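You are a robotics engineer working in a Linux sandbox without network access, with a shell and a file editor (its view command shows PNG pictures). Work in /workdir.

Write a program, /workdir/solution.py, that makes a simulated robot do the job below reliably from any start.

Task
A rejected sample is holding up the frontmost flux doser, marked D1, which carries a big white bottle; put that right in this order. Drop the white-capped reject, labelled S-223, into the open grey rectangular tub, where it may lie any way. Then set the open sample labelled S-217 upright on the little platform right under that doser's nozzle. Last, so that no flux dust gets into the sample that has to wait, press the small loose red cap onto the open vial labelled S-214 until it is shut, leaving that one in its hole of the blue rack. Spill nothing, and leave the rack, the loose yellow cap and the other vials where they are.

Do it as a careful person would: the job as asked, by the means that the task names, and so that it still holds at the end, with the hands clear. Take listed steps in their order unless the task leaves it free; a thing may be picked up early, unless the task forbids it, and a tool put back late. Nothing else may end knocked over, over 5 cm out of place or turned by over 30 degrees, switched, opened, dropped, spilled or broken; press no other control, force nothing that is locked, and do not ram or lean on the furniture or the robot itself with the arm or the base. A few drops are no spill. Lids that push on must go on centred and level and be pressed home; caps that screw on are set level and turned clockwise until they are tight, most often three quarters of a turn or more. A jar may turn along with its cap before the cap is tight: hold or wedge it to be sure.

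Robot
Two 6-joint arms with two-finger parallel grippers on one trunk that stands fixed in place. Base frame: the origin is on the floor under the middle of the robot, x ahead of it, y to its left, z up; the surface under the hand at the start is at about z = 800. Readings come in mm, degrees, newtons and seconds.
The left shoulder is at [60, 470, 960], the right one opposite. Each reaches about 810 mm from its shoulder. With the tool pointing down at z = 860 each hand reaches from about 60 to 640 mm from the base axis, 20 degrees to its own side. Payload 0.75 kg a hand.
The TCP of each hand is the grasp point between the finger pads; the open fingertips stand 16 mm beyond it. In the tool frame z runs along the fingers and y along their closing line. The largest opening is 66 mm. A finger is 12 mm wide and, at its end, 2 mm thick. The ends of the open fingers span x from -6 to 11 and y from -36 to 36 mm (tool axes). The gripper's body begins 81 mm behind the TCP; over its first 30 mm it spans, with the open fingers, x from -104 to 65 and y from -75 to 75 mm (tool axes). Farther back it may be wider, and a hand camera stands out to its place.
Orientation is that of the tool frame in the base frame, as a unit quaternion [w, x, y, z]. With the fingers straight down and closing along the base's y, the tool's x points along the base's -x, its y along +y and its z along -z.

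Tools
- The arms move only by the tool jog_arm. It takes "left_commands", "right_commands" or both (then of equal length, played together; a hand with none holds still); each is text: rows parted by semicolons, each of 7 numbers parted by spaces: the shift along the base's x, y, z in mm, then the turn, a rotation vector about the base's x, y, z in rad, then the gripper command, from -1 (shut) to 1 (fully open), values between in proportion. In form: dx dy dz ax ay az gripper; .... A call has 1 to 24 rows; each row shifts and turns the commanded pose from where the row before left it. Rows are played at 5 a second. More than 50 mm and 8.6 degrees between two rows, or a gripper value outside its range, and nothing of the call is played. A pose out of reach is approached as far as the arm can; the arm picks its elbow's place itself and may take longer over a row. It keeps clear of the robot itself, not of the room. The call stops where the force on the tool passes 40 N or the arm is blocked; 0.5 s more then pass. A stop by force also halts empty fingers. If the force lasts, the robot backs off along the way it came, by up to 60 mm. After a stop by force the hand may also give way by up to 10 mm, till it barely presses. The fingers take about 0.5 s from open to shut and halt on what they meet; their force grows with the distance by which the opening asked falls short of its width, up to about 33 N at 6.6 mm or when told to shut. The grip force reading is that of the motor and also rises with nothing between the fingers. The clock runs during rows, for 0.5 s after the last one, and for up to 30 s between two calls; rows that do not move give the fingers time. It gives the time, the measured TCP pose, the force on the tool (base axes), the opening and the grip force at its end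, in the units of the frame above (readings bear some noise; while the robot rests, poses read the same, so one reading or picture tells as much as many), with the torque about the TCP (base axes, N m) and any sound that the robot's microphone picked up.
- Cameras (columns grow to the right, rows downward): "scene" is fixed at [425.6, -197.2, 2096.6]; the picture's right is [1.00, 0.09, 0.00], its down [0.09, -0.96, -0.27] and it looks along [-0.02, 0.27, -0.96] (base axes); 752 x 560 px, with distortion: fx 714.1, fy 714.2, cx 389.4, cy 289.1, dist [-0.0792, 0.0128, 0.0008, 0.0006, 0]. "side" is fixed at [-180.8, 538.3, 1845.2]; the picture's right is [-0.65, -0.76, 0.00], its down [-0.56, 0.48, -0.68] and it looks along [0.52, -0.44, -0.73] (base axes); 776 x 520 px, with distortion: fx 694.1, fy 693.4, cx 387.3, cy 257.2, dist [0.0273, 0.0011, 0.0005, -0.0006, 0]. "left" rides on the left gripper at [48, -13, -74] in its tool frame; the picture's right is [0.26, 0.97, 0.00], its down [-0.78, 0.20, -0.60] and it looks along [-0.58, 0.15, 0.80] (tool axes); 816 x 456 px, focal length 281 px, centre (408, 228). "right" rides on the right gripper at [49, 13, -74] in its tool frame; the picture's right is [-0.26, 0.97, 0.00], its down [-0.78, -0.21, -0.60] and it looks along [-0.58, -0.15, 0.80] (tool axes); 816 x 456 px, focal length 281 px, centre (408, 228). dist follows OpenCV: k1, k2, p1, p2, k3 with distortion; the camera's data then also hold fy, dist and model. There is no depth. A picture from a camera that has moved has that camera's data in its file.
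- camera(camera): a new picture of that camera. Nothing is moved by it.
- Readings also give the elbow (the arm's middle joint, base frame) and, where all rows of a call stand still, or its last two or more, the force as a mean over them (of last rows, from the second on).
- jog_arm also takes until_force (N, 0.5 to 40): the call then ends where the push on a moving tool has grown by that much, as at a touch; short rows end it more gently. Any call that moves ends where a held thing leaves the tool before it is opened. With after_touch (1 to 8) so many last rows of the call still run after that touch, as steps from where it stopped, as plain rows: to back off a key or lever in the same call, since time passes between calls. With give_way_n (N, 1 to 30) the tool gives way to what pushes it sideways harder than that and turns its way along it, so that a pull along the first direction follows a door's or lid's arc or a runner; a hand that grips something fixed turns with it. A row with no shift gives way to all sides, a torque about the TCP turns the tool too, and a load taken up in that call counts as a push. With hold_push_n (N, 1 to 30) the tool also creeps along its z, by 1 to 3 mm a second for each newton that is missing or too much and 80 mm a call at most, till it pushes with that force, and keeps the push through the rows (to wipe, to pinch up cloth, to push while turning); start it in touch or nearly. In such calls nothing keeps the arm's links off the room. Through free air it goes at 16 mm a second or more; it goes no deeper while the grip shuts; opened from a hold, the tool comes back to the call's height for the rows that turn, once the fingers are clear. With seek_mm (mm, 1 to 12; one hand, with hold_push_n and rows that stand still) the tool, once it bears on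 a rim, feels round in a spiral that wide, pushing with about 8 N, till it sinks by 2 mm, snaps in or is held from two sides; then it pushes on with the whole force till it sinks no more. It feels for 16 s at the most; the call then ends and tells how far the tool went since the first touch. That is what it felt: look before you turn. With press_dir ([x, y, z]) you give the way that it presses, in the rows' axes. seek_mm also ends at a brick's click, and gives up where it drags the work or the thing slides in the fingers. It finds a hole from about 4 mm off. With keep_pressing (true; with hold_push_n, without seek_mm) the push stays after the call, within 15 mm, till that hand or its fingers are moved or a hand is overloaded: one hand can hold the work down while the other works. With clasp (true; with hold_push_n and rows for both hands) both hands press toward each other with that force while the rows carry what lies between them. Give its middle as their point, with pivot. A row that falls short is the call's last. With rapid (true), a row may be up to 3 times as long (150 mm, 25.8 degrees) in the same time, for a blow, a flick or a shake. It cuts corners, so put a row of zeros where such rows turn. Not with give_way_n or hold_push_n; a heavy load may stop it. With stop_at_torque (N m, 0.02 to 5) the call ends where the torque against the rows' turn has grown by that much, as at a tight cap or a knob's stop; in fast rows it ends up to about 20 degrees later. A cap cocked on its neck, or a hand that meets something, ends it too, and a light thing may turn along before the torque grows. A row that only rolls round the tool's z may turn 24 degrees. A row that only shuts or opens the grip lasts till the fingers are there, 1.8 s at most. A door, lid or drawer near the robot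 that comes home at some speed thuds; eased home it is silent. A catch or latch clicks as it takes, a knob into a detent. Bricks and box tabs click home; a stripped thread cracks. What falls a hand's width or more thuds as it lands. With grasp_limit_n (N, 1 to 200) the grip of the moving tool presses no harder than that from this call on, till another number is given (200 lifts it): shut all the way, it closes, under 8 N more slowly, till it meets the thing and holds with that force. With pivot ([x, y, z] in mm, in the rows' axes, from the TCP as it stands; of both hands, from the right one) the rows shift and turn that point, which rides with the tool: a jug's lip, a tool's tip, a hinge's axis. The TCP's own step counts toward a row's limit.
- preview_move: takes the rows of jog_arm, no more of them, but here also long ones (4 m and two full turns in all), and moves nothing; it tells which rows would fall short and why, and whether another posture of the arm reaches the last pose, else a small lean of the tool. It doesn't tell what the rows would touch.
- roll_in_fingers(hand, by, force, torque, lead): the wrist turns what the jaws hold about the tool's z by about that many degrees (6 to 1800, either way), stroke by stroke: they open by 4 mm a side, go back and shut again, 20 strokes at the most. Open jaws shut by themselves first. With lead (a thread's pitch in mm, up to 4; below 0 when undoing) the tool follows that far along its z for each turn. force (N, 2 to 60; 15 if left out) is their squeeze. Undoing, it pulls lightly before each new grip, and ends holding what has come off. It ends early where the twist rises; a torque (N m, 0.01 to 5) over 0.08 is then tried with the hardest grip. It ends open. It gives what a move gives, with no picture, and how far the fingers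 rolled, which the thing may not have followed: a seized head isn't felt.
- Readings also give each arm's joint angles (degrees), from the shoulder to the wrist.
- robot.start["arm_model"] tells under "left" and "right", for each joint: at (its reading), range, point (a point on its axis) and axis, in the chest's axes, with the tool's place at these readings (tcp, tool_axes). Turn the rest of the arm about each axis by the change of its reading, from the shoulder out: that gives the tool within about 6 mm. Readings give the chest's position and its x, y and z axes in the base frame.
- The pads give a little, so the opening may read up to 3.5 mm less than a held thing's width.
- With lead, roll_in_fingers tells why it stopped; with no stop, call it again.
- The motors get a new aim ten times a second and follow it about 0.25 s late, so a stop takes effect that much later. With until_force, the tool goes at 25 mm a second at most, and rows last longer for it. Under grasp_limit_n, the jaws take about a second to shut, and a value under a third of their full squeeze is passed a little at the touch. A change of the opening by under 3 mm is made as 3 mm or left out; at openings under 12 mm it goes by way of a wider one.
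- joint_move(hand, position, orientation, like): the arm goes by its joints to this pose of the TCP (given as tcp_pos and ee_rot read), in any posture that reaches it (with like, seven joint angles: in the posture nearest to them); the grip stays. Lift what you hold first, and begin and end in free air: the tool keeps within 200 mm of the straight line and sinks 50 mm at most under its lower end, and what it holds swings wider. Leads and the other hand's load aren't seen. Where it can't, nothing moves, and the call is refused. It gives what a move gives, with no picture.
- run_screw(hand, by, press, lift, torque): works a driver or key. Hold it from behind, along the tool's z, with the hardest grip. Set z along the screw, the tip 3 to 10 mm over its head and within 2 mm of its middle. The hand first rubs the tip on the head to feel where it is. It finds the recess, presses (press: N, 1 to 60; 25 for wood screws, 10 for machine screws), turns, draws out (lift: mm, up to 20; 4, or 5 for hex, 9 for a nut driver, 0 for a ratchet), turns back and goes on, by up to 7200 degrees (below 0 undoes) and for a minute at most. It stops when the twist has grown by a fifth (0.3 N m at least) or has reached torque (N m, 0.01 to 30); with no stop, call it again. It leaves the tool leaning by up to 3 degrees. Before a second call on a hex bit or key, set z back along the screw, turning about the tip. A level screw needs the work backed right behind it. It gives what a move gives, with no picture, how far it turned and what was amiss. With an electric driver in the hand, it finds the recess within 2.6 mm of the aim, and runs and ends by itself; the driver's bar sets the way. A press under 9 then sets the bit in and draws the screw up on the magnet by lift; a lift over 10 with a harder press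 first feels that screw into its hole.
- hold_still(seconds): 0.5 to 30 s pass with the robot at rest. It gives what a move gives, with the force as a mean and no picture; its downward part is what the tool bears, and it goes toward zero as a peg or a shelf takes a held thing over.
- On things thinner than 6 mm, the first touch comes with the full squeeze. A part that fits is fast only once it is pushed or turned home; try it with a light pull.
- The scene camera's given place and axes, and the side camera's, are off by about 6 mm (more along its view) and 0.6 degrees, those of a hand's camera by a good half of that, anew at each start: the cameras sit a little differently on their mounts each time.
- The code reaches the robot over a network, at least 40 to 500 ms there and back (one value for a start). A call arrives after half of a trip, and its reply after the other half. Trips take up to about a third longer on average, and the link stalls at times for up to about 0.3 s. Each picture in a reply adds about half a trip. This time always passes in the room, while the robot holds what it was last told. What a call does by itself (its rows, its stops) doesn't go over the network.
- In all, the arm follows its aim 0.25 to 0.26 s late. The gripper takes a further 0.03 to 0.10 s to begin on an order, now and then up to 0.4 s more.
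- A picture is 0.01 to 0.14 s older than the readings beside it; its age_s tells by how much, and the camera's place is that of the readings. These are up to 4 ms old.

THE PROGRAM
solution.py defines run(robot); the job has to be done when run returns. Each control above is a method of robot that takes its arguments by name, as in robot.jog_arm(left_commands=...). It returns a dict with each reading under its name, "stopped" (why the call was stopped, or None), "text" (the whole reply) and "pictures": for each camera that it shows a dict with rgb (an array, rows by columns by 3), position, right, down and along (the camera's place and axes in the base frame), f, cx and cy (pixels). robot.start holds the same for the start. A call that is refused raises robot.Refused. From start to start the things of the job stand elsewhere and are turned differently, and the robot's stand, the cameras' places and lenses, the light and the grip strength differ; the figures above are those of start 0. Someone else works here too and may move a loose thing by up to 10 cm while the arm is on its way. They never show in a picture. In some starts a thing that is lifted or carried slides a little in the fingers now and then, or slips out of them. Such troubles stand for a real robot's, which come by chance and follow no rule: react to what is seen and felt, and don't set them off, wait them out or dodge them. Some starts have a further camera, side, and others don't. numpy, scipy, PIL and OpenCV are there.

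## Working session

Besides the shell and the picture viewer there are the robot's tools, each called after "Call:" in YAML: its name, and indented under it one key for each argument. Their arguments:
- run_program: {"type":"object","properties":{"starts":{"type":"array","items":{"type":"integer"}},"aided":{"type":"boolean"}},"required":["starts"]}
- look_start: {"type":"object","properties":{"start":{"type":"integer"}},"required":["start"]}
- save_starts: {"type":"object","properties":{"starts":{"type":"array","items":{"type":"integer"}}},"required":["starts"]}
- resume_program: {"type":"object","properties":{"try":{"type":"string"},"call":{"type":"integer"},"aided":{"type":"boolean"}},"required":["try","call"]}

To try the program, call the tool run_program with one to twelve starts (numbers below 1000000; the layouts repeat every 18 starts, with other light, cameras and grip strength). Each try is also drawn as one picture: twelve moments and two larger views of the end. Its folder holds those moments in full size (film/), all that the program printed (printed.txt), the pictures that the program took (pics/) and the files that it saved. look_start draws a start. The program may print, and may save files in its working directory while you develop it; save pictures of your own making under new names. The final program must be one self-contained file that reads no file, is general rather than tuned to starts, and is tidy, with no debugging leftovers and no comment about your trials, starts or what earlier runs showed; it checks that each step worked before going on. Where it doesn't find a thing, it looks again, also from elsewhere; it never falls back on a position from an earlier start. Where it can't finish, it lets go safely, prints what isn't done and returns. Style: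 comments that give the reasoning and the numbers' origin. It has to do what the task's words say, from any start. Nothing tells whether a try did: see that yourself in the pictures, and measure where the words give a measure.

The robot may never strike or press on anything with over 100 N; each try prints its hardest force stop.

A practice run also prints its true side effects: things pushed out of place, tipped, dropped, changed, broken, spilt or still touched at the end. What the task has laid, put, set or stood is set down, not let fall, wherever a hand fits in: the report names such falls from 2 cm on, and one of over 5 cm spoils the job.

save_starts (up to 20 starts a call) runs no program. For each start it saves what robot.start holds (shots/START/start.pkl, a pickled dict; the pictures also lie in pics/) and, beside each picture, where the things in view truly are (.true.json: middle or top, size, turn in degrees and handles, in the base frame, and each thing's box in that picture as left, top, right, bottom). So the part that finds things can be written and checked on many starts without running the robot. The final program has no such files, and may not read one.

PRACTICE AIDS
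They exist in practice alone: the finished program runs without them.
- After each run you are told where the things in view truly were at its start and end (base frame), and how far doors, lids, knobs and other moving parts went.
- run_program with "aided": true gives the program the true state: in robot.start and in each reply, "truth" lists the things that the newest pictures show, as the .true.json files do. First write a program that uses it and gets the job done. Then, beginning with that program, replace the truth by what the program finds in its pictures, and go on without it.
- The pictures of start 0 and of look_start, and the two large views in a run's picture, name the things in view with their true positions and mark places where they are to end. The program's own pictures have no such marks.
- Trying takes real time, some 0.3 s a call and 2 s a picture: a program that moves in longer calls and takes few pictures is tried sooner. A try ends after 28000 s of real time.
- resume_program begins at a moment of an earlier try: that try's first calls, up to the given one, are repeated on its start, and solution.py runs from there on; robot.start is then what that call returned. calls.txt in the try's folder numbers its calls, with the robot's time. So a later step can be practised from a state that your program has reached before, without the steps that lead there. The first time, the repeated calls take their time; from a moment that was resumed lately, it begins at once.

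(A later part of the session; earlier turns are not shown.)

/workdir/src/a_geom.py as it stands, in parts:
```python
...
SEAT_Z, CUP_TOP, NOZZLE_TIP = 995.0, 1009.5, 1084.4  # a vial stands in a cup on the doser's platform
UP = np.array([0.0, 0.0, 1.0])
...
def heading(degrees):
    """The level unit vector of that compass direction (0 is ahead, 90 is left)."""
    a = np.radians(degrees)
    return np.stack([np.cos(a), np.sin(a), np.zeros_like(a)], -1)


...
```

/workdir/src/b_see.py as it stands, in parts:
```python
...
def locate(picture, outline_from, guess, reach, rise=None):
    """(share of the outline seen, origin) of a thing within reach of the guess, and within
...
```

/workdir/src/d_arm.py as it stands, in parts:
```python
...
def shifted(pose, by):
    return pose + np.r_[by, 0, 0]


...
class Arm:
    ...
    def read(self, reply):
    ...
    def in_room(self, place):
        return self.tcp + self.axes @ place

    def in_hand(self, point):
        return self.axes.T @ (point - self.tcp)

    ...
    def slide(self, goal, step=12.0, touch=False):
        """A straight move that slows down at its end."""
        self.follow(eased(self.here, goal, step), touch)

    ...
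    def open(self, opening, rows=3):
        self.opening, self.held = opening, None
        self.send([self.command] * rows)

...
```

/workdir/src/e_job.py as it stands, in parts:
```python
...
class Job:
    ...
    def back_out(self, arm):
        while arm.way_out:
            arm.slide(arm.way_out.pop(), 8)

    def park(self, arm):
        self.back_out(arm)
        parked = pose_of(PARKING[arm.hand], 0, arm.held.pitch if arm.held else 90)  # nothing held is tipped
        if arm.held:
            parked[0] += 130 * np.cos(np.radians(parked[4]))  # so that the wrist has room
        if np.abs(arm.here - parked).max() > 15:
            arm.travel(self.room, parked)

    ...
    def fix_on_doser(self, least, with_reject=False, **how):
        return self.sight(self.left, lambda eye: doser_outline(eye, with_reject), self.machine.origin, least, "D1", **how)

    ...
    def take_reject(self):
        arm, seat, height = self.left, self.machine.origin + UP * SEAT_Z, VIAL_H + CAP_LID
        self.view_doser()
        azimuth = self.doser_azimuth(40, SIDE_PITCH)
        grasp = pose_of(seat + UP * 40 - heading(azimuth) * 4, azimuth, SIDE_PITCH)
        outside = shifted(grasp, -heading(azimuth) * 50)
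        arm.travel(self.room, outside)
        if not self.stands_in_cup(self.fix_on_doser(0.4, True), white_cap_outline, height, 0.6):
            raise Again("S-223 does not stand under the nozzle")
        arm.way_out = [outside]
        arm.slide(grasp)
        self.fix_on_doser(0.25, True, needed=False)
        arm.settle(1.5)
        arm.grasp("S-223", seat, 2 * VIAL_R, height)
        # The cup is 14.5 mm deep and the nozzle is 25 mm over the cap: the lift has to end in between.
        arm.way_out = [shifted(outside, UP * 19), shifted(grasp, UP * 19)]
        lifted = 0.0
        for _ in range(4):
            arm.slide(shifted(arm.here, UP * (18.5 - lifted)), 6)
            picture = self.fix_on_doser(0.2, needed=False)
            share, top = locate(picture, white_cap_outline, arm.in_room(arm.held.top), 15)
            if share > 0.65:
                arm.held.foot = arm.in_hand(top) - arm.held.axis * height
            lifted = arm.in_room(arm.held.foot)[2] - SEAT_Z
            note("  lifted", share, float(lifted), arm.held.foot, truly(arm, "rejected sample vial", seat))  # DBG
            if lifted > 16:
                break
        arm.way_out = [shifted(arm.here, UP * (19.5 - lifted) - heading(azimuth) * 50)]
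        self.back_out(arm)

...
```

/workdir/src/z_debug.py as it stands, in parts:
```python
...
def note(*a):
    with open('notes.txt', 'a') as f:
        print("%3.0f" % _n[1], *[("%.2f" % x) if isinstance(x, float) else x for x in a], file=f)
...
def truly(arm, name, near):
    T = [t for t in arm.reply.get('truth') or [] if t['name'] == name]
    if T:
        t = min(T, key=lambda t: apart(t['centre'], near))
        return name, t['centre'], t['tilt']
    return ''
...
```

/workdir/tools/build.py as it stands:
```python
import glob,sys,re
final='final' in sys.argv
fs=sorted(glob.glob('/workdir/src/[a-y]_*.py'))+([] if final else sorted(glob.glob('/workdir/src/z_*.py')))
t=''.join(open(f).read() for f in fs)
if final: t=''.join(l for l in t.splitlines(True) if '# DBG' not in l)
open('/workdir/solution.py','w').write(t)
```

```bash
cd /workdir; python3 - <<'E'
import glob,re,numpy as np
for d in sorted(glob.glob('runs/*')):
    try: L=[l for l in open(d+'/notes.txt') if '  gauge' in l or 'AGAIN' in l or 'stopped' in l or ('!!' in l and 'snap' not in l)]
    except: continue
    o=[]
    for l in L:
        m=re.search(r"gauge ([\d.]+) top \[([^\]]*)\] lean (\S+)",l)
        if m:
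            v=np.array(m.group(2).split(),float)
            if float(m.group(1))>.7 and (np.linalg.norm(v)>4 or abs(float(m.group(3)))>4): o.append(' '.join(l.split()))
        else: o.append(' '.join(l.split())[:70])
    if o and d>'runs/018': print(d[5:],o)
E
```

```text
018_start73 ['33 gauge 0.94 top [0.8 0.5 0.4] foot [ 2.3 -0.2 -3. ] lean 3.31 foot z', '49 gauge 0.81 top [-0.6 0.7 0.1] foot [ 2.3 -1.7 -7.5] lean 7.23 foot ', '80 gauge 1.00 top [-35.1 14.3 12.2] foot [-39.5 14. 16.2] lean -5.54 f', '129 gauge 0.55 top [-10.3 0.6 9.7] foot [-9.5 0.4 7.9] lean 1.77 foot ', '144 gauge 0.87 top [-1.3 -0.1 0. ] foot [-1.3 -0.2 0.2] lean -0.14 foo', '149 gauge 0.85 top [-1.7 0. 0. ] foot [-1.9 -0.3 0.4] lean -0.39 foot ', '154 gauge 0.80 top [-1.5 0. -0.1] foot [-1.7 -1.1 0.3] lean -0.40 foot', '164 gauge 0.89 top [-1.3 0.1 0.4] foot [-1.4 0.3 0.6] lean -0.19 foot ']
018_start74 ['31 gauge 0.88 top [-0.1 -0.3 0.3] foot [ 1.5 0.4 -3.5] lean 3.68 foot ', '48 gauge 0.78 top [-3.2 -0.2 1.8] foot [-2.6 0.7 0.3] lean 1.45 foot z', '75 gauge 0.87 top [-2.3 -0.4 2.3] foot [-2.1 -0.5 1.8] lean 0.48 foot ', '87 gauge 0.84 top [-0.3 -0. -1.5] foot [-0.4 -0.3 -1.2] lean -0.25 foo', '91 gauge 0.79 top [-0.4 0.6 -1.6] foot [-0.6 0.1 -1.3] lean -0.34 foot', '96 gauge 0.86 top [-0.1 0.5 -1.4] foot [-0.2 0.1 -1.2] lean -0.14 foot', '110 gauge 0.95 top [-2.2 0.2 3.3] foot [ 2.6 0.6 -11.1] lean 14.04 foo', '116 !! heard: thud']
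018_start75 ['36 gauge 0.97 top [ 3.5 -1.4 -0.5] foot [ 5.8 -1. -6.2] lean 5.47 foot', '52 gauge 0.60 top [-5.5 -1.3 -6.1] foot [-10.2 -0.3 2.4] lean -8.68 fo', '82 gauge 0.78 top [-1. 1.1 0.1] foot [-1.1 1.2 0.2] lean -0.19 foot z ', '93 gauge 0.75 top [ 3.1 -1.1 -6.4] foot [ 2. -1.5 -4.1] lean -2.32 foo', '97 gauge 0.85 top [ 0.8 0.1 -3.9] foot [ 0. 0.2 -2.3] lean -1.70 foot ', '101 gauge 0.85 top [ 0.4 0.4 -3.5] foot [-0.4 0.3 -1.9] lean -1.67 foo', '110 stopped stopped in row 7 (left hand): the force on the tool passed', '110 gauge 0.87 top [-0. -0.1 -4.2] foot [-0.7 0.4 -2.8] lean -1.46 foo']
018_start76 ['32 gauge 0.94 top [ 4.1 -1. -1.4] foot [ 6.3 -0.3 -6.7] lean 5.09 foot', '47 gauge 0.80 top [0.4 0.7 0.2] foot [ 1.1 0.3 -1.4] lean 1.49 foot z ', '50 !! heard: thud', '78 gauge 0.77 top [ 1.4 -0.2 -0.5] foot [ 1.5 -0.5 -0.8] lean 0.27 foo', '88 gauge 0.76 top [ 3. -0.4 -2.2] foot [ 3.2 0.6 -2.7] lean 0.49 foot ', '92 gauge 0.83 top [ 2.1 0.2 -0.9] foot [ 2.3 0.2 -1.5] lean 0.62 foot ', '96 gauge 0.88 top [ 2.3 0.1 -1.3] foot [ 2.5 0.1 -1.8] lean 0.46 foot ', '103 gauge 0.87 top [ 1.8 0.1 -1.2] foot [ 2.3 -0.1 -2.3] lean 1.07 foo']
018_start77 ['30 gauge 0.94 top [ 3. -0.1 -0.4] foot [ 5. 0.6 -5.2] lean 4.63 foot z', '45 gauge 0.74 top [-2.8 -0.7 2.5] foot [-3.1 1.5 2.8] lean -0.37 foot ', '72 gauge 0.84 top [ 2.1 -1.1 -0.9] foot [ 2. -1.4 -0.6] lean -0.31 foo', '83 gauge 0.57 top [-1.8 1.2 3.5] foot [-1.2 4.3 2.2] lean 1.34 foot z ', '86 gauge 0.86 top [ 2.3 -0.3 -2.1] foot [ 2.3 -0.3 -2.3] lean 0.15 foo', '90 gauge 0.86 top [ 2.1 -0.5 -1.5] foot [ 2.2 0.1 -1.6] lean 0.18 foot', '98 gauge 0.86 top [ 2. -0.4 -1.5] foot [ 2. -0.4 -1.6] lean 0.09 foot ']
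018_start78 ['29 gauge 0.97 top [ 4.9 -1.2 -1.2] foot [ 7.9 -0.3 -9. ] lean 7.41 foo', '45 gauge 0.75 top [-7.2 -0.9 0.7] foot [-9.1 0.1 4.4] lean -3.66 foot ', '48 !! heard: thud', '68 gauge 0.72 top [ 2.4 -0.6 -1.3] foot [ 2.3 -0.6 -1. ] lean -0.24 fo', '78 gauge 0.77 top [ 2.3 -0.7 -1.7] foot [ 2.5 0.5 -2.1] lean 0.43 foot', '81 gauge 0.83 top [ 3. -0.8 -1.9] foot [ 3. -1. -1.8] lean -0.08 foot ', '86 gauge 0.84 top [ 2.8 -0.6 -2.5] foot [ 2.8 0. -2.5] lean 0.03 foot ', '105 gauge 0.90 top [ 2. -0.7 -2.3] foot [ 3.2 -0.6 -5.1] lean 2.87 foo', '109 !! heard: thud']
018_start80 ['29 gauge 0.86 top [ 1.4 -0.1 0.2] foot [ 2.8 0.7 -3. ] lean 3.09 foot ', '45 gauge 0.83 top [ 1.1 -0.1 0.2] foot [ 2.4 -0.3 -2.8] lean 2.83 foot', '71 gauge 0.67 top [-0.5 -0.4 -1.5] foot [-0.7 -0.5 -1.1] lean -0.41 fo', '82 gauge 0.83 top [ 0.2 -0.4 -2. ] foot [-0.2 -0.9 -1.2] lean -0.83 fo', '85 gauge 0.84 top [ 0.5 -0.1 -2.3] foot [ 0.2 0.3 -1.6] lean -0.69 foo', '89 gauge 0.89 top [-0.4 -0.5 -1.2] foot [-0.7 -0.2 -0.6] lean -0.63 fo', '101 gauge 0.82 top [-1.7 -0.7 -0. ] foot [-1.5 -0.6 -0.4] lean 0.41 fo']
018_start82 ['28 gauge 0.93 top [0.4 0.4 0.6] foot [ 1.8 0.3 -2.7] lean 3.16 foot z ', '43 gauge 0.72 top [-5.6 -1.5 9.8] foot [-14.1 -1.3 23.4] lean -14.28 f', '70 gauge 0.86 top [ 0.1 -0.2 0.4] foot [ 0.3 0. -0. ] lean 0.38 foot z', '84 gauge 0.75 top [ 0.9 0.6 -0.7] foot [ 0.8 -0.8 -0.6] lean -0.18 foo', '88 gauge 0.90 top [ 1.2 0.5 -1.2] foot [ 1.2 0.8 -1.1] lean -0.09 foot', '92 gauge 0.90 top [ 0.6 0.6 -0.5] foot [ 0.6 0.2 -0.4] lean -0.07 foot', '99 gauge 0.90 top [ 0.9 0.5 -0.5] foot [ 1.3 -0. -1.3] lean 0.80 foot ']
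019_start18000 ['60 !! heard: thud', '94 gauge 0.47 top [-0.6 -1.8 2.3] foot [-2.8 -3. 6.6] lean -4.41 foot ', '94 gauge 0.51 top [-12.2 2.1 15. ] foot [-13.4 0.9 17.4] lean -2.53 fo', '116 gauge 0.82 top [ 1.8 0.2 -1.5] foot [ 1.6 -0.8 -1.1] lean -0.41 fo', '120 gauge 0.87 top [-0.7 0.1 0.8] foot [-0.6 0.3 0.6] lean 0.18 foot z', '125 gauge 0.84 top [ 0.3 -0.4 -0.7] foot [ 0.1 -0.1 -0.3] lean -0.34 f', '132 gauge 0.85 top [ 0.4 0.4 -0.6] foot [ 0.5 0. -0.8] lean 0.24 foot ', '136 gauge 0.87 top [-0.6 -0.1 0.7] foot [-0.7 0.5 0.9] lean -0.18 foot', '141 gauge 0.88 top [-0.2 0.1 -0. ] foot [-0.2 -0. 0. ] lean -0.03 foot']
019_start18667 ['43 !! heard: thud', '70 gauge 0.96 top [1. 0.1 0.1] foot [ 1.1 -0.1 0. ] lean 0.10 foot z 8', '105 gauge 0.40 top [ 3.7 -0.1 -7. ] foot [ 2.6 -1.4 -4.7] lean -2.45 f', '105 gauge 0.45 top [-22.2 -0.2 28.3] foot [-30.6 -1.5 41.7] lean -14.6', '127 gauge 0.89 top [-0.3 0.5 -2. ] foot [-0.5 0.4 -1.5] lean -0.44 foo', '130 gauge 0.91 top [-0.3 -0.2 -0. ] foot [-0.3 -0.6 0. ] lean -0.03 fo', '134 gauge 0.87 top [ 0.2 0.2 -0.2] foot [ 0.2 1.1 -0.4] lean 0.16 foot']
019_start19334 ['73 gauge 0.75 top [-4.8 -0.1 2.6] foot [-4.6 -1.9 2. ] lean 0.61 foot ', '81 gauge 0.88 top [ 3.7 -0.2 -4. ] foot [ 3.6 1.8 -3.5] lean -0.43 foo', '85 gauge 0.94 top [-0.1 0.5 0. ] foot [-0.1 0. -0. ] lean 0.07 foot z ', '89 gauge 0.91 top [ 0.1 -0.3 -0.2] foot [ 0.2 0.3 -0.3] lean 0.10 foot']
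019_start20001 ['55 !! heard: thud', '101 gauge 0.62 top [-0.1 0.6 1.4] foot [0.1 0.1 0.9] lean 0.48 foot z ', '101 gauge 0.64 top [-10.4 0.5 14.3] foot [-9.3 -0. 11.7] lean 2.64 foo', '123 gauge 0.87 top [ 1.8 -0.1 -0.2] foot [ 1.9 0.1 -0.4] lean 0.17 foo', '126 gauge 0.85 top [ 0.1 -0.3 -0.8] foot [-0. -0.7 -0.6] lean -0.28 fo', '132 gauge 0.86 top [-0.3 0.5 0.8] foot [-0.3 0.8 0.7] lean 0.15 foot z']
019_start20668 ['52 !! heard: thud', '84 gauge 0.37 top [-4.6 -1. 5.3] foot [-2.1 -1.9 -0.7] lean 6.01 foot ', '84 gauge 0.41 top [-14.2 1.7 16. ] foot [-24.8 0.7 31.7] lean -17.53 f', '108 gauge 0.85 top [-0.1 0.3 -0.9] foot [-0.5 -0.1 -0.1] lean -0.75 fo', '111 gauge 0.89 top [-0.3 -0.2 0.2] foot [-0.1 -0.1 -0.1] lean 0.34 foo', '117 gauge 0.88 top [ 0.2 0.1 -0. ] foot [ 0.2 -0.3 -0.1] lean 0.09 foo']
019_start21335 ['71 gauge 0.74 top [-0.5 -0.1 0.9] foot [-0.3 0.5 0.4] lean 0.51 foot z', '80 gauge 0.80 top [ 2.3 -0.9 -2.8] foot [ 2.2 -0.9 -2.5] lean -0.31 fo', '84 gauge 0.85 top [ 0.4 -0. -0.5] foot [ 0.2 0.4 -0.1] lean -0.39 foot', '88 gauge 0.83 top [-0.7 0.5 1.1] foot [-0.5 0.4 0.8] lean 0.36 foot z ', '91 gauge 0.83 top [-0. 0. 0.1] foot [-0. 0.1 0.1] lean -0.02 foot z 10', '95 gauge 0.85 top [-0.6 -0.1 0.9] foot [-0.5 -0.7 0.6] lean 0.29 foot ', '98 gauge 0.84 top [ 0.9 -0.6 -1.1] foot [ 0.8 -0.2 -0.8] lean -0.27 fo', '102 gauge 0.86 top [-0.3 0.3 0.1] foot [-0.2 0. -0.2] lean 0.31 foot z', '106 gauge 0.85 top [ 0.3 -0.3 -0.6] foot [ 0.2 -0.2 -0.3] lean -0.26 f', '110 gauge 0.85 top [-0.6 0.1 0.9] foot [-0.3 0.3 0.2] lean 0.74 foot z']
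019_start22002 ['55 !! heard: thud', '90 gauge 0.80 top [ 1.6 -0.5 -0.9] foot [ 1.9 -2. -1.4] lean 0.56 foot', '97 gauge 0.85 top [ 0.5 -0.4 -0.6] foot [ 0.4 1.3 -0.4] lean -0.18 foo', '100 gauge 0.90 top [ 0.1 -0.1 0.2] foot [ 0.1 -0.1 0.2] lean -0.01 foo', '104 gauge 0.91 top [0. 0.4 0. ] foot [ 0.1 0.7 -0.1] lean 0.13 foot z ']
019_start22669 ['51 !! heard: thud', '80 gauge 0.93 top [ 0.1 -0. -1. ] foot [ 0.7 -0.7 -1. ] lean 0.55 foot', '119 gauge 0.66 top [-0.2 0.6 -0.1] foot [-0.2 0.6 -0.1] lean -0.01 foo', '119 gauge 0.66 top [-0.2 0.7 -0.1] foot [-0.2 0.6 -0.1] lean 0.03 foot', '140 gauge 0.84 top [ 0.5 1.7 -1.1] foot [ 0.4 1.7 -1. ] lean -0.16 foo', '144 gauge 0.85 top [ 0.1 -0.8 0.3] foot [ 0.3 -1.4 0. ] lean 0.33 foot', '148 gauge 0.81 top [ 0.7 -0.5 -1. ] foot [ 0.6 -0.2 -0.7] lean -0.30 f', '232 AGAIN the fingers missed the cap 50.50 0.00', '446 AGAIN the cap is not on S-214 50.50 50.20', '513 AGAIN the fingers missed the cap 50.50 0.00']
019_start26004 ['44 !! heard: thud', '61 AGAIN S-217 is not where it was 55.40 66.00', '75 AGAIN S-217 is not where it was 55.40 66.00', '89 AGAIN S-217 is not where it was 55.40 66.00', '102 AGAIN S-217 is not where it was 55.40 66.00', '116 AGAIN S-217 is not where it was 55.40 66.00', '130 AGAIN S-217 is not where it was 55.40 66.00']
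019_start27338 ['93 gauge 0.51 top [-1.8 -0.5 -4.1] foot [-1.8 -0.8 -4.1] lean 0.03 foo', '93 gauge 0.49 top [-11.6 4.9 6.8] foot [-10.7 4.6 4.8] lean 1.99 foot ', '119 gauge 0.42 top [-2.5 -1.8 -9.7] foot [ -0.6 -2. -14.3] lean 4.60 f', '119 gauge 0.83 top [-8.1 -0. -6.8] foot [-9. -0.2 -5.1] lean -1.84 foo', '133 gauge 0.89 top [-0.6 0.4 0.3] foot [-0.4 -0.1 -0.1] lean 0.38 foot', '139 gauge 0.86 top [-0.1 -0.2 0.3] foot [-0. 0.2 0.1] lean 0.21 foot z', '329 AGAIN the cap is not on S-214 50.30 50.30', '354 AGAIN the red cap is not where it was 50.30 56.20']
019_start28005 ['74 gauge 0.29 top [-3.8 -1.4 3.4] foot [-0.7 -1.3 -4.8] lean 8.17 foot', '74 gauge 0.37 top [-3.4 -1.9 2.2] foot [ 0.5 -1.7 -8.5] lean 10.53 foo', '101 gauge 0.90 top [-1.4 0.2 -1.6] foot [-0.4 0.4 -3.9] lean 2.35 foot', '104 gauge 0.90 top [ 0.4 -0.1 -0.2] foot [ 0.5 0.3 -0.4] lean 0.14 foo', '108 gauge 0.90 top [-0.3 -0. -0.2] foot [-0.4 -0.5 -0.2] lean -0.03 fo', '112 gauge 0.93 top [-0.1 0.1 0.1] foot [-0.2 -0.2 0.2] lean -0.10 foot', '116 gauge 0.93 top [ 0.2 -0. 0.1] foot [ 0.3 0.2 -0.2] lean 0.31 foot ']
021_start26004 ['148 gauge 0.84 top [ 0.7 -0.7 6.3] lean -2.68', '179 AGAIN the cap lies askew 49.90 35.60']
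021_start27338 ['246 AGAIN the cap lies askew 49.90 35.50', '266 gauge 0.95 top [-2.1 -0. -3.2] lean -8.92']
027_start11230 ['52 !! heard: thud']
027_start43301 ['50 !! heard: thud']
027_start7718 ['58 AGAIN the tub is not seen under the hand 28.40 66.00', '261 AGAIN the cap lies askew 49.80 35.60']
```

```bash
cd /workdir && python3 - <<'E'
p='src/e_job.py'; s=open(p).read()
old=s[s.index("        # The cup is 14.5 mm deep"):s.index("        self.back_out(arm)\n\n    def drop_reject")]
new='''        # The cup is 14.5 mm deep and the nozzle is 25 mm over the cap: the lift has to end in between,
        # at 19 mm. Its first stroke aims low, as the shoulder's friction can make it 7 mm longer.
        arm.way_out = [shifted(outside, UP * 19), shifted(grasp, UP * 19)]
        rest = 15.0
        for _ in range(4):
            arm.slide(shifted(arm.here, UP * rest), 6)
            picture = self.fix_on_doser(0.2, needed=False)
            share, top = locate(picture, white_cap_outline, arm.in_room(arm.held.top), 15)
            if share > 0.65:
                arm.held.foot = arm.in_hand(top) - arm.held.axis * height
            rest = SEAT_Z + 19 - arm.in_room(arm.held.foot)[2]
            note("  lifted", share, float(19 - rest), arm.held.foot, truly(arm, "rejected sample vial", seat))  # DBG
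            if rest < 3:
                break
        arm.way_out = [shifted(arm.here, UP * rest - heading(azimuth) * 50)]
'''
s=s.replace(old,new)
open(p,'w').write(s)
E
python3 tools/build.py; python3 -c "
for n in (0,2,3,5,6,8,9,12,17): print(40014+n+18*37*n, (40014+n+18*37*n)%18)"
```

```text
40014 0
41348 2
42015 3
43349 5
44016 6
45350 8
46017 9
48018 12
51353 17
```

Call:
run_program:
  starts: [13445,40014,41348,42015,43349,44016,45350,46017,48018]
  aided: true

```text
start 13445: the program ran to its end; ended at 230 s after 98 calls; force stops 0; side effects: none; picture: runs/029_start13445/film.png
truly, at the start (base frame, mm): rejected sample vial middle [706.0, 220.0, 1026.0], turned -90.0 degrees; reject tub middle [297.0, -37.0, 856.0], turned 2.0 degrees; sample vial middle [360.0, 84.0, 831.0], turned 149.0 degrees; first doser stand top [706.0, 220.0, 995.0], turned -90.0 degrees; sample vial middle [471.0, -272.0, 835.0], turned -90.0 degrees; front mixer cup middle [482.0, 333.0, 1206.0], turned to 0.0 degrees (shut 0.0, open 360.0); front clamp shoe middle [471.0, 353.0, 1273.0], slid to -0.0 (shut 0.0, open 4.0); front mixer clamp middle [471.0, 334.0, 1268.0], turned to 0.0 degrees (shut 0.0, open 155.0); vial cap middle [350.0, -170.0, 804.0], turned -90.0 degrees
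truly, at the end (base frame, mm): rejected sample vial middle [292.0, -44.0, 835.0], turned 155.0 degrees; reject tub middle [297.0, -37.0, 856.0], turned 2.0 degrees; sample vial middle [704.0, 220.0, 1026.0], turned -100.0 degrees; first doser stand top [706.0, 220.0, 995.0], turned -90.0 degrees; sample vial middle [472.0, -273.0, 835.0], turned -90.0 degrees; front clamp shoe middle [471.0, 353.0, 1273.0], slid to -0.0 (shut 0.0, open 4.0); front mixer cup middle [482.0, 333.0, 1206.0], turned to 0.0 degrees (shut 0.0, open 360.0); front mixer clamp middle [471.0, 334.0, 1268.0], turned to 0.0 degrees (shut 0.0, open 155.0); vial cap middle [350.0, -400.0, 804.0], turned -90.0 degrees; jar lid middle [485.0, -490.0, 859.0], turned -90.0 degrees; jar lid middle [485.0, -575.0, 859.0], turned -90.0 degrees; vial cap middle [471.0, -356.0, 865.0], turned -90.0 degrees; iron ore jar middle [485.0, -490.0, 831.0], turned -90.0 degrees; limestone jar middle [485.0, -575.0, 831.0], turned -90.0 degrees; dosed sample vial middle [471.0, -356.0, 835.0], turned -90.0 degrees
truly, parts that move: front mixer cup turns from 0 (shut) to 360 (open) degrees: 0 at the start, 0 to 0 on the way, 0 at the end; front clamp shoe slides from 0 (shut) to 4 (open) mm: -0 at the start, -0 to -0 on the way, -0 at the end; front mixer clamp turns from 0 (shut) to 155 (open) degrees: 0 at the start, 0 to 0 on the way, 0 at the end; main switch turns from 0 (shut) to 90 (open) degrees: 90 at the start, 90 to 90 on the way, 90 at the end; reset switch turns from 0 (shut) to 60 (open) degrees: 60 at the start, 60 to 60 on the way, 60 at the end; extraction switch turns from 0 (shut) to 60 (open) degrees: 60 at the start, 60 to 60 on the way, 60 at the end; doser dial turns from 0 (shut) to 135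 (open) degrees: 0 at the start, 0 to 0 on the way, 0 at the end; grams dial turns from 0 (shut) to 100 (open) degrees: 0 at the start, 0 to 0 on the way, 0 at the end
Done.

start 40014: the program ran to its end; ended at 258 s after 102 calls; force stops 0; side effects: none; picture: runs/029_start40014/film.png
truly, at the start (base frame, mm): rejected sample vial middle [706.0, 320.0, 1026.0], turned -90.0 degrees; reject tub middle [361.0, 139.0, 856.0], turned 121.0 degrees; sample vial middle [330.0, 223.0, 831.0], turned -90.0 degrees; first doser stand top [706.0, 320.0, 995.0], turned -90.0 degrees; sample vial middle [501.0, -139.0, 835.0], turned -90.0 degrees; front mixer cup middle [481.0, 433.0, 1206.0], turned to 0.0 degrees (shut 0.0, open 360.0); front mixer clamp middle [471.0, 434.0, 1268.0], turned to 0.0 degrees (shut 0.0, open 155.0); front clamp shoe middle [471.0, 453.0, 1273.0], slid to -0.0 (shut 0.0, open 4.0); jar lid middle [515.0, -442.0, 859.0], turned -90.0 degrees; jar lid middle [515.0, -357.0, 859.0], turned -90.0 degrees; vial cap middle [350.0, -300.0, 804.0], turned -90.0 degrees; limestone jar middle [515.0, -442.0, 831.0], turned -90.0 degrees; iron ore jar middle [515.0, -357.0, 831.0], turned -90.0 degrees; reset switch middle [521.0, 278.0, 860.0], turned to 60.0 degrees (shut 0.0, open 60.0); vial cap middle [501.0, -223.0, 865.0], turned -90.0 degrees; sponge middle [530.0, -617.0, 816.0]
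truly, at the end (base frame, mm): rejected sample vial middle [360.0, 142.0, 835.0], turned -118.0 degrees; reject tub middle [361.0, 139.0, 856.0], turned 121.0 degrees; sample vial middle [706.0, 321.0, 1026.0], turned 10.0 degrees; first doser stand top [706.0, 320.0, 995.0], turned -90.0 degrees; sample vial middle [501.0, -138.0, 835.0], turned -91.0 degrees; front mixer cup middle [481.0, 433.0, 1206.0], turned to 0.0 degrees (shut 0.0, open 360.0); front clamp shoe middle [471.0, 453.0, 1273.0], slid to -0.0 (shut 0.0, open 4.0); front mixer clamp middle [471.0, 434.0, 1268.0], turned to 0.0 degrees (shut 0.0, open 155.0); jar lid middle [515.0, -442.0, 859.0], turned -90.0 degrees; vial cap middle [350.0, -300.0, 804.0], turned -90.0 degrees; jar lid middle [515.0, -357.0, 859.0], turned -90.0 degrees; limestone jar middle [515.0, -442.0, 831.0], turned -90.0 degrees
truly, parts that move: front mixer cup turns from 0 (shut) to 360 (open) degrees: 0 at the start, 0 to 0 on the way, 0 at the end; front mixer clamp turns from 0 (shut) to 155 (open) degrees: 0 at the start, 0 to 0 on the way, 0 at the end; front clamp shoe slides from 0 (shut) to 4 (open) mm: -0 at the start, -0 to -0 on the way, -0 at the end; reset switch turns from 0 (shut) to 60 (open) degrees: 60 at the start, 60 to 60 on the way, 60 at the end; main switch turns from 0 (shut) to 90 (open) degrees: 90 at the start, 90 to 90 on the way, 90 at the end; extraction switch turns from 0 (shut) to 60 (open) degrees: 60 at the start, 60 to 60 on the way, 60 at the end; doser dial turns from 0 (shut) to 135 (open) degrees: 0 at the start, 0 to 0 on the way, 0 at the end; grams dial turns from 0 (shut) to 100 (open) degrees: 0 at the start, 0 to 0 on the way, 0 at the end
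Done.

start 41348: the program ran to its end; ended at 231 s after 100 calls; force stops 0; side effects: none; picture: runs/029_start41348/film.png
truly, at the start (base frame, mm): rejected sample vial middle [756.0, 470.0, 1026.0], turned -90.0 degrees; reject tub middle [424.0, 351.0, 856.0], turned 29.0 degrees; sample vial middle [428.0, 266.0, 831.0], turned -106.0 degrees; first doser stand top [756.0, 470.0, 995.0], turned -90.0 degrees; sample vial middle [470.0, -22.0, 835.0], turned -90.0 degrees; front mixer clamp middle [521.0, 584.0, 1268.0], turned to 0.0 degrees (shut 0.0, open 155.0); front mixer cup middle [531.0, 583.0, 1206.0], turned to 0.0 degrees (shut 0.0, open 360.0); jar lid middle [484.0, -325.0, 859.0], turned -90.0 degrees; sponge middle [499.0, -500.0, 816.0]; limestone jar middle [484.0, -325.0, 831.0], turned -90.0 degrees; jar lid middle [484.0, -240.0, 859.0], turned -90.0 degrees; sample spoon middle [519.0, -415.0, 807.0], turned 0.0 degrees; iron ore jar middle [484.0, -240.0, 831.0], turned -90.0 degrees
truly, at the end (base frame, mm): rejected sample vial middle [420.0, 348.0, 835.0], turned -69.0 degrees; reject tub middle [424.0, 351.0, 856.0], turned 29.0 degrees; sample vial middle [756.0, 471.0, 1026.0], turned -176.0 degrees; first doser stand top [756.0, 470.0, 995.0], turned -90.0 degrees; sample vial middle [469.0, -22.0, 835.0], turned -90.0 degrees; front mixer cup middle [531.0, 583.0, 1206.0], turned to 0.0 degrees (shut 0.0, open 360.0); front mixer clamp middle [521.0, 584.0, 1268.0], turned to 0.0 degrees (shut 0.0, open 155.0); vial cap middle [420.0, 348.0, 865.0], turned -69.0 degrees; jar lid middle [484.0, -325.0, 859.0], turned -90.0 degrees; sponge middle [499.0, -500.0, 816.0]
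truly, parts that move: front mixer clamp turns from 0 (shut) to 155 (open) degrees: 0 at the start, 0 to 0 on the way, 0 at the end; front mixer cup turns from 0 (shut) to 360 (open) degrees: 0 at the start, 0 to 0 on the way, 0 at the end; main switch turns from 0 (shut) to 90 (open) degrees: 90 at the start, 90 to 90 on the way, 90 at the end; reset switch turns from 0 (shut) to 60 (open) degrees: 60 at the start, 60 to 60 on the way, 60 at the end; extraction switch turns from 0 (shut) to 60 (open) degrees: 60 at the start, 60 to 60 on the way, 60 at the end; doser dial turns from 0 (shut) to 135 (open) degrees: 0 at the start, 0 to 0 on the way, 0 at the end; grams dial turns from 0 (shut) to 100 (open) degrees: 0 at the start, 0 to 0 on the way, 0 at the end; dose button slides from 0 (shut) to 4 (open) mm: -0 at the start, -0 to -0 on the way, -0 at the end
Done.

start 42015: the program ran to its end; ended at 205 s after 92 calls; force stops 0; side effects: none; picture: runs/029_start42015/film.png
truly, at the start (base frame, mm): rejected sample vial middle [706.0, 220.0, 1026.0], turned -90.0 degrees; reject tub middle [350.0, -71.0, 856.0], turned -57.0 degrees; sample vial middle [401.0, 72.0, 831.0], turned -36.0 degrees; first doser stand top [706.0, 220.0, 995.0], turned -90.0 degrees; sample vial middle [546.0, -272.0, 835.0], turned -90.0 degrees; front mixer cup middle [481.0, 333.0, 1206.0], turned to 0.0 degrees (shut 0.0, open 360.0); front clamp shoe middle [471.0, 353.0, 1273.0], slid to -0.0 (shut 0.0, open 4.0); front mixer clamp middle [471.0, 334.0, 1268.0], turned to 0.0 degrees (shut 0.0, open 155.0); vial cap middle [350.0, -400.0, 804.0], turned -90.0 degrees; jar lid middle [560.0, -490.0, 859.0], turned -90.0 degrees; vial cap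 middle [546.0, -356.0, 865.0], turned -90.0 degrees; jar lid middle [560.0, -575.0, 859.0], turned -90.0 degrees; iron ore jar middle [560.0, -490.0, 831.0], turned -90.0 degrees; dosed sample vial middle [546.0, -356.0, 835.0], turned -90.0 degrees; limestone jar middle [560.0, -575.0, 831.0], turned -90.0 degrees; small vial rack middle [567.0, -335.0, 821.0], turned -90.0 degrees
truly, at the end (base frame, mm): rejected sample vial middle [352.0, -68.0, 835.0], turned 175.0 degrees; reject tub middle [350.0, -71.0, 856.0], turned -57.0 degrees; sample vial middle [705.0, 219.0, 1026.0], turned 3.0 degrees; first doser stand top [706.0, 220.0, 995.0], turned -90.0 degrees; sample vial middle [546.0, -270.0, 835.0], turned -90.0 degrees; front clamp shoe middle [471.0, 353.0, 1273.0], slid to -0.0 (shut 0.0, open 4.0); front mixer cup middle [481.0, 333.0, 1206.0], turned to 0.0 degrees (shut 0.0, open 360.0); front mixer clamp middle [471.0, 334.0, 1268.0], turned to 0.0 degrees (shut 0.0, open 155.0); vial cap middle [350.0, -400.0, 804.0], turned -90.0 degrees; jar lid middle [560.0, -490.0, 859.0], turned -90.0 degrees; jar lid middle [560.0, -575.0, 859.0], turned -90.0 degrees
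truly, parts that move: front mixer cup turns from 0 (shut) to 360 (open) degrees: 0 at the start, 0 to 0 on the way, 0 at the end; front clamp shoe slides from 0 (shut) to 4 (open) mm: -0 at the start, -0 to -0 on the way, -0 at the end; front mixer clamp turns from 0 (shut) to 155 (open) degrees: 0 at the start, 0 to 0 on the way, 0 at the end; reset switch turns from 0 (shut) to 60 (open) degrees: 60 at the start, 60 to 60 on the way, 60 at the end; extraction switch turns from 0 (shut) to 60 (open) degrees: 60 at the start, 60 to 60 on the way, 60 at the end; main switch turns from 0 (shut) to 90 (open) degrees: 90 at the start, 90 to 90 on the way, 90 at the end; doser dial turns from 0 (shut) to 135 (open) degrees: 0 at the start, 0 to 0 on the way, 0 at the end; grams dial turns from 0 (shut) to 100 (open) degrees: 0 at the start, 0 to 0 on the way, 0 at the end
Done.

start 43349: the program ran to its end; ended at 188 s after 90 calls; force stops 0; side effects: none; picture: runs/029_start43349/film.png
truly, at the start (base frame, mm): rejected sample vial middle [706.0, 320.0, 1026.0], turned -90.0 degrees; reject tub middle [391.0, 117.0, 856.0], turned 144.0 degrees; sample vial middle [311.0, 208.0, 831.0], turned -127.0 degrees; first doser stand top [706.0, 320.0, 995.0], turned -90.0 degrees; sample vial middle [413.0, -172.0, 835.0], turned -90.0 degrees; jar lid middle [427.0, -475.0, 859.0], turned -90.0 degrees; front clamp shoe middle [471.0, 453.0, 1273.0], slid to -0.0 (shut 0.0, open 4.0); jar lid middle [427.0, -390.0, 859.0], turned -90.0 degrees; front mixer clamp middle [471.0, 434.0, 1268.0], turned to 0.0 degrees (shut 0.0, open 155.0); front mixer cup middle [481.0, 433.0, 1206.0], turned to 0.0 degrees (shut 0.0, open 360.0); limestone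 jar middle [427.0, -475.0, 831.0], turned -90.0 degrees; iron ore jar middle [427.0, -390.0, 831.0], turned -90.0 degrees; vial cap middle [413.0, -256.0, 865.0], turned -90.0 degrees; vial cap middle [350.0, -300.0, 804.0], turned -90.0 degrees; dosed sample vial middle [413.0, -256.0, 835.0], turned -90.0 degrees; sample spoon middle [462.0, -565.0, 807.0], turned 0.0 degrees
truly, at the end (base frame, mm): rejected sample vial middle [390.0, 118.0, 835.0], turned -127.0 degrees; reject tub middle [391.0, 117.0, 856.0], turned 144.0 degrees; sample vial middle [706.0, 319.0, 1026.0], turned -123.0 degrees; first doser stand top [706.0, 320.0, 995.0], turned -90.0 degrees; sample vial middle [413.0, -171.0, 835.0], turned -90.0 degrees; front mixer cup middle [481.0, 433.0, 1206.0], turned to 0.0 degrees (shut 0.0, open 360.0); front clamp shoe middle [471.0, 453.0, 1273.0], slid to -0.0 (shut 0.0, open 4.0); front mixer clamp middle [471.0, 434.0, 1268.0], turned to 0.0 degrees (shut 0.0, open 155.0); jar lid middle [427.0, -475.0, 859.0], turned -90.0 degrees; jar lid middle [427.0, -390.0, 859.0], turned -90.0 degrees; limestone jar middle [427.0, -475.0, 831.0], turned -90.0 degrees; iron ore jar middle [427.0, -390.0, 831.0], turned -90.0 degrees; sponge middle [442.0, -650.0, 816.0]; vial cap middle [413.0, -256.0, 865.0], turned -90.0 degrees; vial cap middle [350.0, -300.0, 804.0], turned -90.0 degrees; sample spoon middle [462.0, -565.0, 807.0], turned 0.0 degrees
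truly, parts that move: front clamp shoe slides from 0 (shut) to 4 (open) mm: -0 at the start, -0 to -0 on the way, -0 at the end; front mixer clamp turns from 0 (shut) to 155 (open) degrees: 0 at the start, 0 to 0 on the way, 0 at the end; front mixer cup turns from 0 (shut) to 360 (open) degrees: 0 at the start, 0 to 0 on the way, 0 at the end; reset switch turns from 0 (shut) to 60 (open) degrees: 60 at the start, 60 to 60 on the way, 60 at the end; extraction switch turns from 0 (shut) to 60 (open) degrees: 60 at the start, 60 to 60 on the way, 60 at the end; main switch turns from 0 (shut) to 90 (open) degrees: 90 at the start, 90 to 90 on the way, 90 at the end; doser dial turns from 0 (shut) to 135 (open) degrees: 0 at the start, 0 to 0 on the way, 0 at the end; grams dial turns from 0 (shut) to 100 (open) degrees: 0 at the start, 0 to 0 on the way, 0 at the end
Done.

start 44016: the program ran to its end; ended at 202 s after 93 calls; force stops 0; side effects: none; picture: runs/029_start44016/film.png
truly, at the start (base frame, mm): rejected sample vial middle [706.0, 320.0, 1026.0], turned -90.0 degrees; reject tub middle [413.0, 68.0, 856.0], turned 31.0 degrees; sample vial middle [323.0, 181.0, 831.0], turned 127.0 degrees; first doser stand top [706.0, 320.0, 995.0], turned -90.0 degrees; sample vial middle [430.0, -172.0, 835.0], turned -90.0 degrees; front clamp shoe middle [471.0, 453.0, 1273.0], slid to -0.0 (shut 0.0, open 4.0); front mixer clamp middle [471.0, 434.0, 1268.0], turned to 0.0 degrees (shut 0.0, open 155.0); front mixer cup middle [481.0, 433.0, 1206.0], turned to 0.0 degrees (shut 0.0, open 360.0); jar lid middle [444.0, -475.0, 859.0], turned -90.0 degrees; jar lid middle [444.0, -390.0, 859.0], turned -90.0 degrees; limestone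 jar middle [444.0, -475.0, 831.0], turned -90.0 degrees; iron ore jar middle [444.0, -390.0, 831.0], turned -90.0 degrees; vial cap middle [430.0, -256.0, 865.0], turned -90.0 degrees; vial cap middle [350.0, -300.0, 804.0], turned -90.0 degrees; dosed sample vial middle [430.0, -256.0, 835.0], turned -90.0 degrees; sample spoon middle [479.0, -565.0, 807.0], turned 0.0 degrees
truly, at the end (base frame, mm): rejected sample vial middle [417.0, 64.0, 835.0], turned 172.0 degrees; reject tub middle [413.0, 68.0, 856.0], turned 31.0 degrees; sample vial middle [707.0, 319.0, 1026.0], turned 129.0 degrees; first doser stand top [706.0, 320.0, 995.0], turned -90.0 degrees; sample vial middle [430.0, -171.0, 835.0], turned -90.0 degrees; front mixer cup middle [481.0, 433.0, 1206.0], turned to 0.0 degrees (shut 0.0, open 360.0); front clamp shoe middle [471.0, 453.0, 1273.0], slid to -0.0 (shut 0.0, open 4.0); front mixer clamp middle [471.0, 434.0, 1268.0], turned to 0.0 degrees (shut 0.0, open 155.0); jar lid middle [444.0, -475.0, 859.0], turned -90.0 degrees; jar lid middle [444.0, -390.0, 859.0], turned -90.0 degrees; limestone jar middle [444.0, -475.0, 831.0], turned -90.0 degrees; iron ore jar middle [444.0, -390.0, 831.0], turned -90.0 degrees; sponge middle [459.0, -650.0, 816.0]; vial cap middle [350.0, -300.0, 804.0], turned -90.0 degrees; vial cap middle [430.0, -256.0, 865.0], turned -90.0 degrees; sample spoon middle [479.0, -565.0, 807.0], turned 0.0 degrees
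truly, parts that move: front clamp shoe slides from 0 (shut) to 4 (open) mm: -0 at the start, -0 to -0 on the way, -0 at the end; front mixer clamp turns from 0 (shut) to 155 (open) degrees: 0 at the start, 0 to 0 on the way, 0 at the end; front mixer cup turns from 0 (shut) to 360 (open) degrees: 0 at the start, 0 to 0 on the way, 0 at the end; reset switch turns from 0 (shut) to 60 (open) degrees: 60 at the start, 60 to 60 on the way, 60 at the end; main switch turns from 0 (shut) to 90 (open) degrees: 90 at the start, 90 to 90 on the way, 90 at the end; extraction switch turns from 0 (shut) to 60 (open) degrees: 60 at the start, 60 to 60 on the way, 60 at the end; doser dial turns from 0 (shut) to 135 (open) degrees: 0 at the start, 0 to 0 on the way, 0 at the end; grams dial turns from 0 (shut) to 100 (open) degrees: 0 at the start, 0 to 0 on the way, 0 at the end
Done.

start 45350: the program ran to its end; ended at 204 s after 92 calls; force stops 0; side effects: none; picture: runs/029_start45350/film.png
truly, at the start (base frame, mm): rejected sample vial middle [706.0, 320.0, 1026.0], turned -90.0 degrees; reject tub middle [267.0, 64.0, 856.0], turned 127.0 degrees; sample vial middle [430.0, 193.0, 831.0], turned -99.0 degrees; first doser stand top [706.0, 320.0, 995.0], turned -90.0 degrees; sample vial middle [471.0, -172.0, 835.0], turned -90.0 degrees; front mixer cup middle [481.0, 433.0, 1206.0], turned to 0.0 degrees (shut 0.0, open 360.0); front mixer clamp middle [471.0, 434.0, 1268.0], turned to 0.0 degrees (shut 0.0, open 155.0); front clamp shoe middle [471.0, 453.0, 1273.0], slid to -0.0 (shut 0.0, open 4.0); jar lid middle [485.0, -475.0, 859.0], turned -90.0 degrees; jar lid middle [485.0, -390.0, 859.0], turned -90.0 degrees; limestone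 jar middle [485.0, -475.0, 831.0], turned -90.0 degrees; iron ore jar middle [485.0, -390.0, 831.0], turned -90.0 degrees; vial cap middle [350.0, -300.0, 804.0], turned -90.0 degrees; vial cap middle [471.0, -256.0, 865.0], turned -90.0 degrees; reset switch middle [521.0, 278.0, 860.0], turned to 60.0 degrees (shut 0.0, open 60.0); dosed sample vial middle [471.0, -256.0, 835.0], turned -90.0 degrees
truly, at the end (base frame, mm): rejected sample vial middle [268.0, 66.0, 835.0], turned -144.0 degrees; reject tub middle [267.0, 64.0, 856.0], turned 127.0 degrees; sample vial middle [706.0, 320.0, 1026.0], turned -74.0 degrees; first doser stand top [706.0, 320.0, 995.0], turned -90.0 degrees; sample vial middle [470.0, -171.0, 835.0], turned -90.0 degrees; front mixer cup middle [481.0, 433.0, 1206.0], turned to 0.0 degrees (shut 0.0, open 360.0); front clamp shoe middle [471.0, 453.0, 1273.0], slid to -0.0 (shut 0.0, open 4.0); front mixer clamp middle [471.0, 434.0, 1268.0], turned to 0.0 degrees (shut 0.0, open 155.0); jar lid middle [485.0, -475.0, 859.0], turned -90.0 degrees; jar lid middle [485.0, -390.0, 859.0], turned -90.0 degrees; limestone jar middle [485.0, -475.0, 831.0], turned -90.0 degrees; vial cap middle [350.0, -300.0, 804.0], turned -90.0 degrees; iron ore jar middle [485.0, -390.0, 831.0], turned -90.0 degrees
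truly, parts that move: front mixer cup turns from 0 (shut) to 360 (open) degrees: 0 at the start, 0 to 0 on the way, 0 at the end; front mixer clamp turns from 0 (shut) to 155 (open) degrees: 0 at the start, 0 to 0 on the way, 0 at the end; front clamp shoe slides from 0 (shut) to 4 (open) mm: -0 at the start, -0 to -0 on the way, -0 at the end; reset switch turns from 0 (shut) to 60 (open) degrees: 60 at the start, 60 to 60 on the way, 60 at the end; main switch turns from 0 (shut) to 90 (open) degrees: 90 at the start, 90 to 90 on the way, 90 at the end; extraction switch turns from 0 (shut) to 60 (open) degrees: 60 at the start, 60 to 60 on the way, 60 at the end; doser dial turns from 0 (shut) to 135 (open) degrees: 0 at the start, 0 to 0 on the way, 0 at the end; grams dial turns from 0 (shut) to 100 (open) degrees: 0 at the start, 0 to 0 on the way, 0 at the end
Done.

start 46017: the program ran to its end; ended at 212 s after 93 calls; force stops 0; side effects: none; picture: runs/029_start46017/film.png
truly, at the start (base frame, mm): rejected sample vial middle [706.0, 320.0, 1026.0], turned -90.0 degrees; reject tub middle [381.0, 31.0, 856.0], turned 42.0 degrees; sample vial middle [294.0, 177.0, 831.0], turned -43.0 degrees; first doser stand top [706.0, 320.0, 995.0], turned -90.0 degrees; sample vial middle [423.0, -172.0, 835.0], turned -90.0 degrees; front mixer cup middle [481.0, 433.0, 1206.0], turned to 0.0 degrees (shut 0.0, open 360.0); front mixer clamp middle [471.0, 434.0, 1268.0], turned to 0.0 degrees (shut 0.0, open 155.0); front clamp shoe middle [471.0, 453.0, 1273.0], slid to -0.0 (shut 0.0, open 4.0); jar lid middle [437.0, -475.0, 859.0], turned -90.0 degrees; jar lid middle [437.0, -390.0, 859.0], turned -90.0 degrees; limestone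 jar middle [437.0, -475.0, 831.0], turned -90.0 degrees; iron ore jar middle [437.0, -390.0, 831.0], turned -90.0 degrees; vial cap middle [423.0, -256.0, 865.0], turned -90.0 degrees; vial cap middle [350.0, -300.0, 804.0], turned -90.0 degrees; dosed sample vial middle [423.0, -256.0, 835.0], turned -90.0 degrees; sample spoon middle [472.0, -565.0, 807.0], turned 0.0 degrees
truly, at the end (base frame, mm): rejected sample vial middle [380.0, 28.0, 820.0], turned 167.0 degrees; reject tub middle [381.0, 31.0, 856.0], turned 42.0 degrees; sample vial middle [706.0, 319.0, 1026.0], turned 92.0 degrees; first doser stand top [706.0, 320.0, 995.0], turned -90.0 degrees; sample vial middle [422.0, -172.0, 835.0], turned -90.0 degrees; front mixer cup middle [481.0, 433.0, 1206.0], turned to 0.0 degrees (shut 0.0, open 360.0); front clamp shoe middle [471.0, 453.0, 1273.0], slid to -0.0 (shut 0.0, open 4.0); front mixer clamp middle [471.0, 434.0, 1268.0], turned to 0.0 degrees (shut 0.0, open 155.0); jar lid middle [437.0, -475.0, 859.0], turned -90.0 degrees; jar lid middle [437.0, -390.0, 859.0], turned -90.0 degrees; limestone jar middle [437.0, -475.0, 831.0], turned -90.0 degrees; iron ore jar middle [437.0, -390.0, 831.0], turned -90.0 degrees; sponge middle [452.0, -650.0, 816.0]; vial cap middle [350.0, -300.0, 804.0], turned -90.0 degrees; vial cap middle [423.0, -256.0, 865.0], turned -90.0 degrees; sample spoon middle [472.0, -565.0, 807.0], turned 0.0 degrees
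truly, parts that move: front mixer cup turns from 0 (shut) to 360 (open) degrees: 0 at the start, 0 to 0 on the way, 0 at the end; front mixer clamp turns from 0 (shut) to 155 (open) degrees: 0 at the start, 0 to 0 on the way, 0 at the end; front clamp shoe slides from 0 (shut) to 4 (open) mm: -0 at the start, -0 to -0 on the way, -0 at the end; main switch turns from 0 (shut) to 90 (open) degrees: 90 at the start, 90 to 90 on the way, 90 at the end; reset switch turns from 0 (shut) to 60 (open) degrees: 60 at the start, 60 to 60 on the way, 60 at the end; extraction switch turns from 0 (shut) to 60 (open) degrees: 60 at the start, 60 to 60 on the way, 60 at the end; doser dial turns from 0 (shut) to 135 (open) degrees: 0 at the start, 0 to 0 on the way, 0 at the end; grams dial turns from 0 (shut) to 100 (open) degrees: 0 at the start, 0 to 0 on the way, 0 at the end
Done.

start 48018: the program ran to its end; ended at 199 s after 94 calls; force stops 0; side effects: none; picture: runs/029_start48018/film.png
truly, at the start (base frame, mm): rejected sample vial middle [706.0, 320.0, 1026.0], turned -90.0 degrees; reject tub middle [235.0, 190.0, 856.0], turned -91.0 degrees; sample vial middle [350.0, 179.0, 831.0], turned -144.0 degrees; first doser stand top [706.0, 320.0, 995.0], turned -90.0 degrees; sample vial middle [419.0, -172.0, 835.0], turned -90.0 degrees; front mixer cup middle [481.0, 433.0, 1206.0], turned to 0.0 degrees (shut 0.0, open 360.0); front mixer clamp middle [471.0, 434.0, 1268.0], turned to 0.0 degrees (shut 0.0, open 155.0); front clamp shoe middle [471.0, 453.0, 1273.0], slid to -0.0 (shut 0.0, open 4.0); jar lid middle [433.0, -475.0, 859.0], turned -90.0 degrees; jar lid middle [433.0, -390.0, 859.0], turned -90.0 degrees; limestone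 jar middle [433.0, -475.0, 831.0], turned -90.0 degrees; iron ore jar middle [433.0, -390.0, 831.0], turned -90.0 degrees; vial cap middle [419.0, -256.0, 865.0], turned -90.0 degrees; vial cap middle [350.0, -300.0, 804.0], turned -90.0 degrees; dosed sample vial middle [419.0, -256.0, 835.0], turned -90.0 degrees; sample spoon middle [468.0, -565.0, 807.0], turned 0.0 degrees
truly, at the end (base frame, mm): rejected sample vial middle [237.0, 189.0, 835.0], turned -117.0 degrees; reject tub middle [235.0, 190.0, 856.0], turned -91.0 degrees; sample vial middle [706.0, 319.0, 1026.0], turned -17.0 degrees; first doser stand top [706.0, 320.0, 995.0], turned -90.0 degrees; sample vial middle [418.0, -171.0, 835.0], turned -90.0 degrees; front mixer cup middle [481.0, 433.0, 1206.0], turned to 0.0 degrees (shut 0.0, open 360.0); front clamp shoe middle [471.0, 453.0, 1273.0], slid to -0.0 (shut 0.0, open 4.0); front mixer clamp middle [471.0, 434.0, 1268.0], turned to 0.0 degrees (shut 0.0, open 155.0); jar lid middle [433.0, -475.0, 859.0], turned -90.0 degrees; jar lid middle [433.0, -390.0, 859.0], turned -90.0 degrees; limestone jar middle [433.0, -475.0, 831.0], turned -90.0 degrees; iron ore jar middle [433.0, -390.0, 831.0], turned -90.0 degrees; sponge middle [448.0, -650.0, 816.0]; vial cap middle [350.0, -300.0, 804.0], turned -90.0 degrees; sample spoon middle [468.0, -565.0, 807.0], turned 0.0 degrees; vial cap middle [237.0, 189.0, 865.0], turned -117.0 degrees
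truly, parts that move: front mixer cup turns from 0 (shut) to 360 (open) degrees: 0 at the start, 0 to 0 on the way, 0 at the end; front mixer clamp turns from 0 (shut) to 155 (open) degrees: 0 at the start, 0 to 0 on the way, 0 at the end; front clamp shoe slides from 0 (shut) to 4 (open) mm: -0 at the start, -0 to -0 on the way, -0 at the end; reset switch turns from 0 (shut) to 60 (open) degrees: 60 at the start, 60 to 60 on the way, 60 at the end; main switch turns from 0 (shut) to 90 (open) degrees: 90 at the start, 90 to 90 on the way, 90 at the end; extraction switch turns from 0 (shut) to 60 (open) degrees: 60 at the start, 60 to 60 on the way, 60 at the end; doser dial turns from 0 (shut) to 135 (open) degrees: 0 at the start, 0 to 0 on the way, 0 at the end; grams dial turns from 0 (shut) to 100 (open) degrees: 0 at the start, 0 to 0 on the way, 0 at the end
Done.
```

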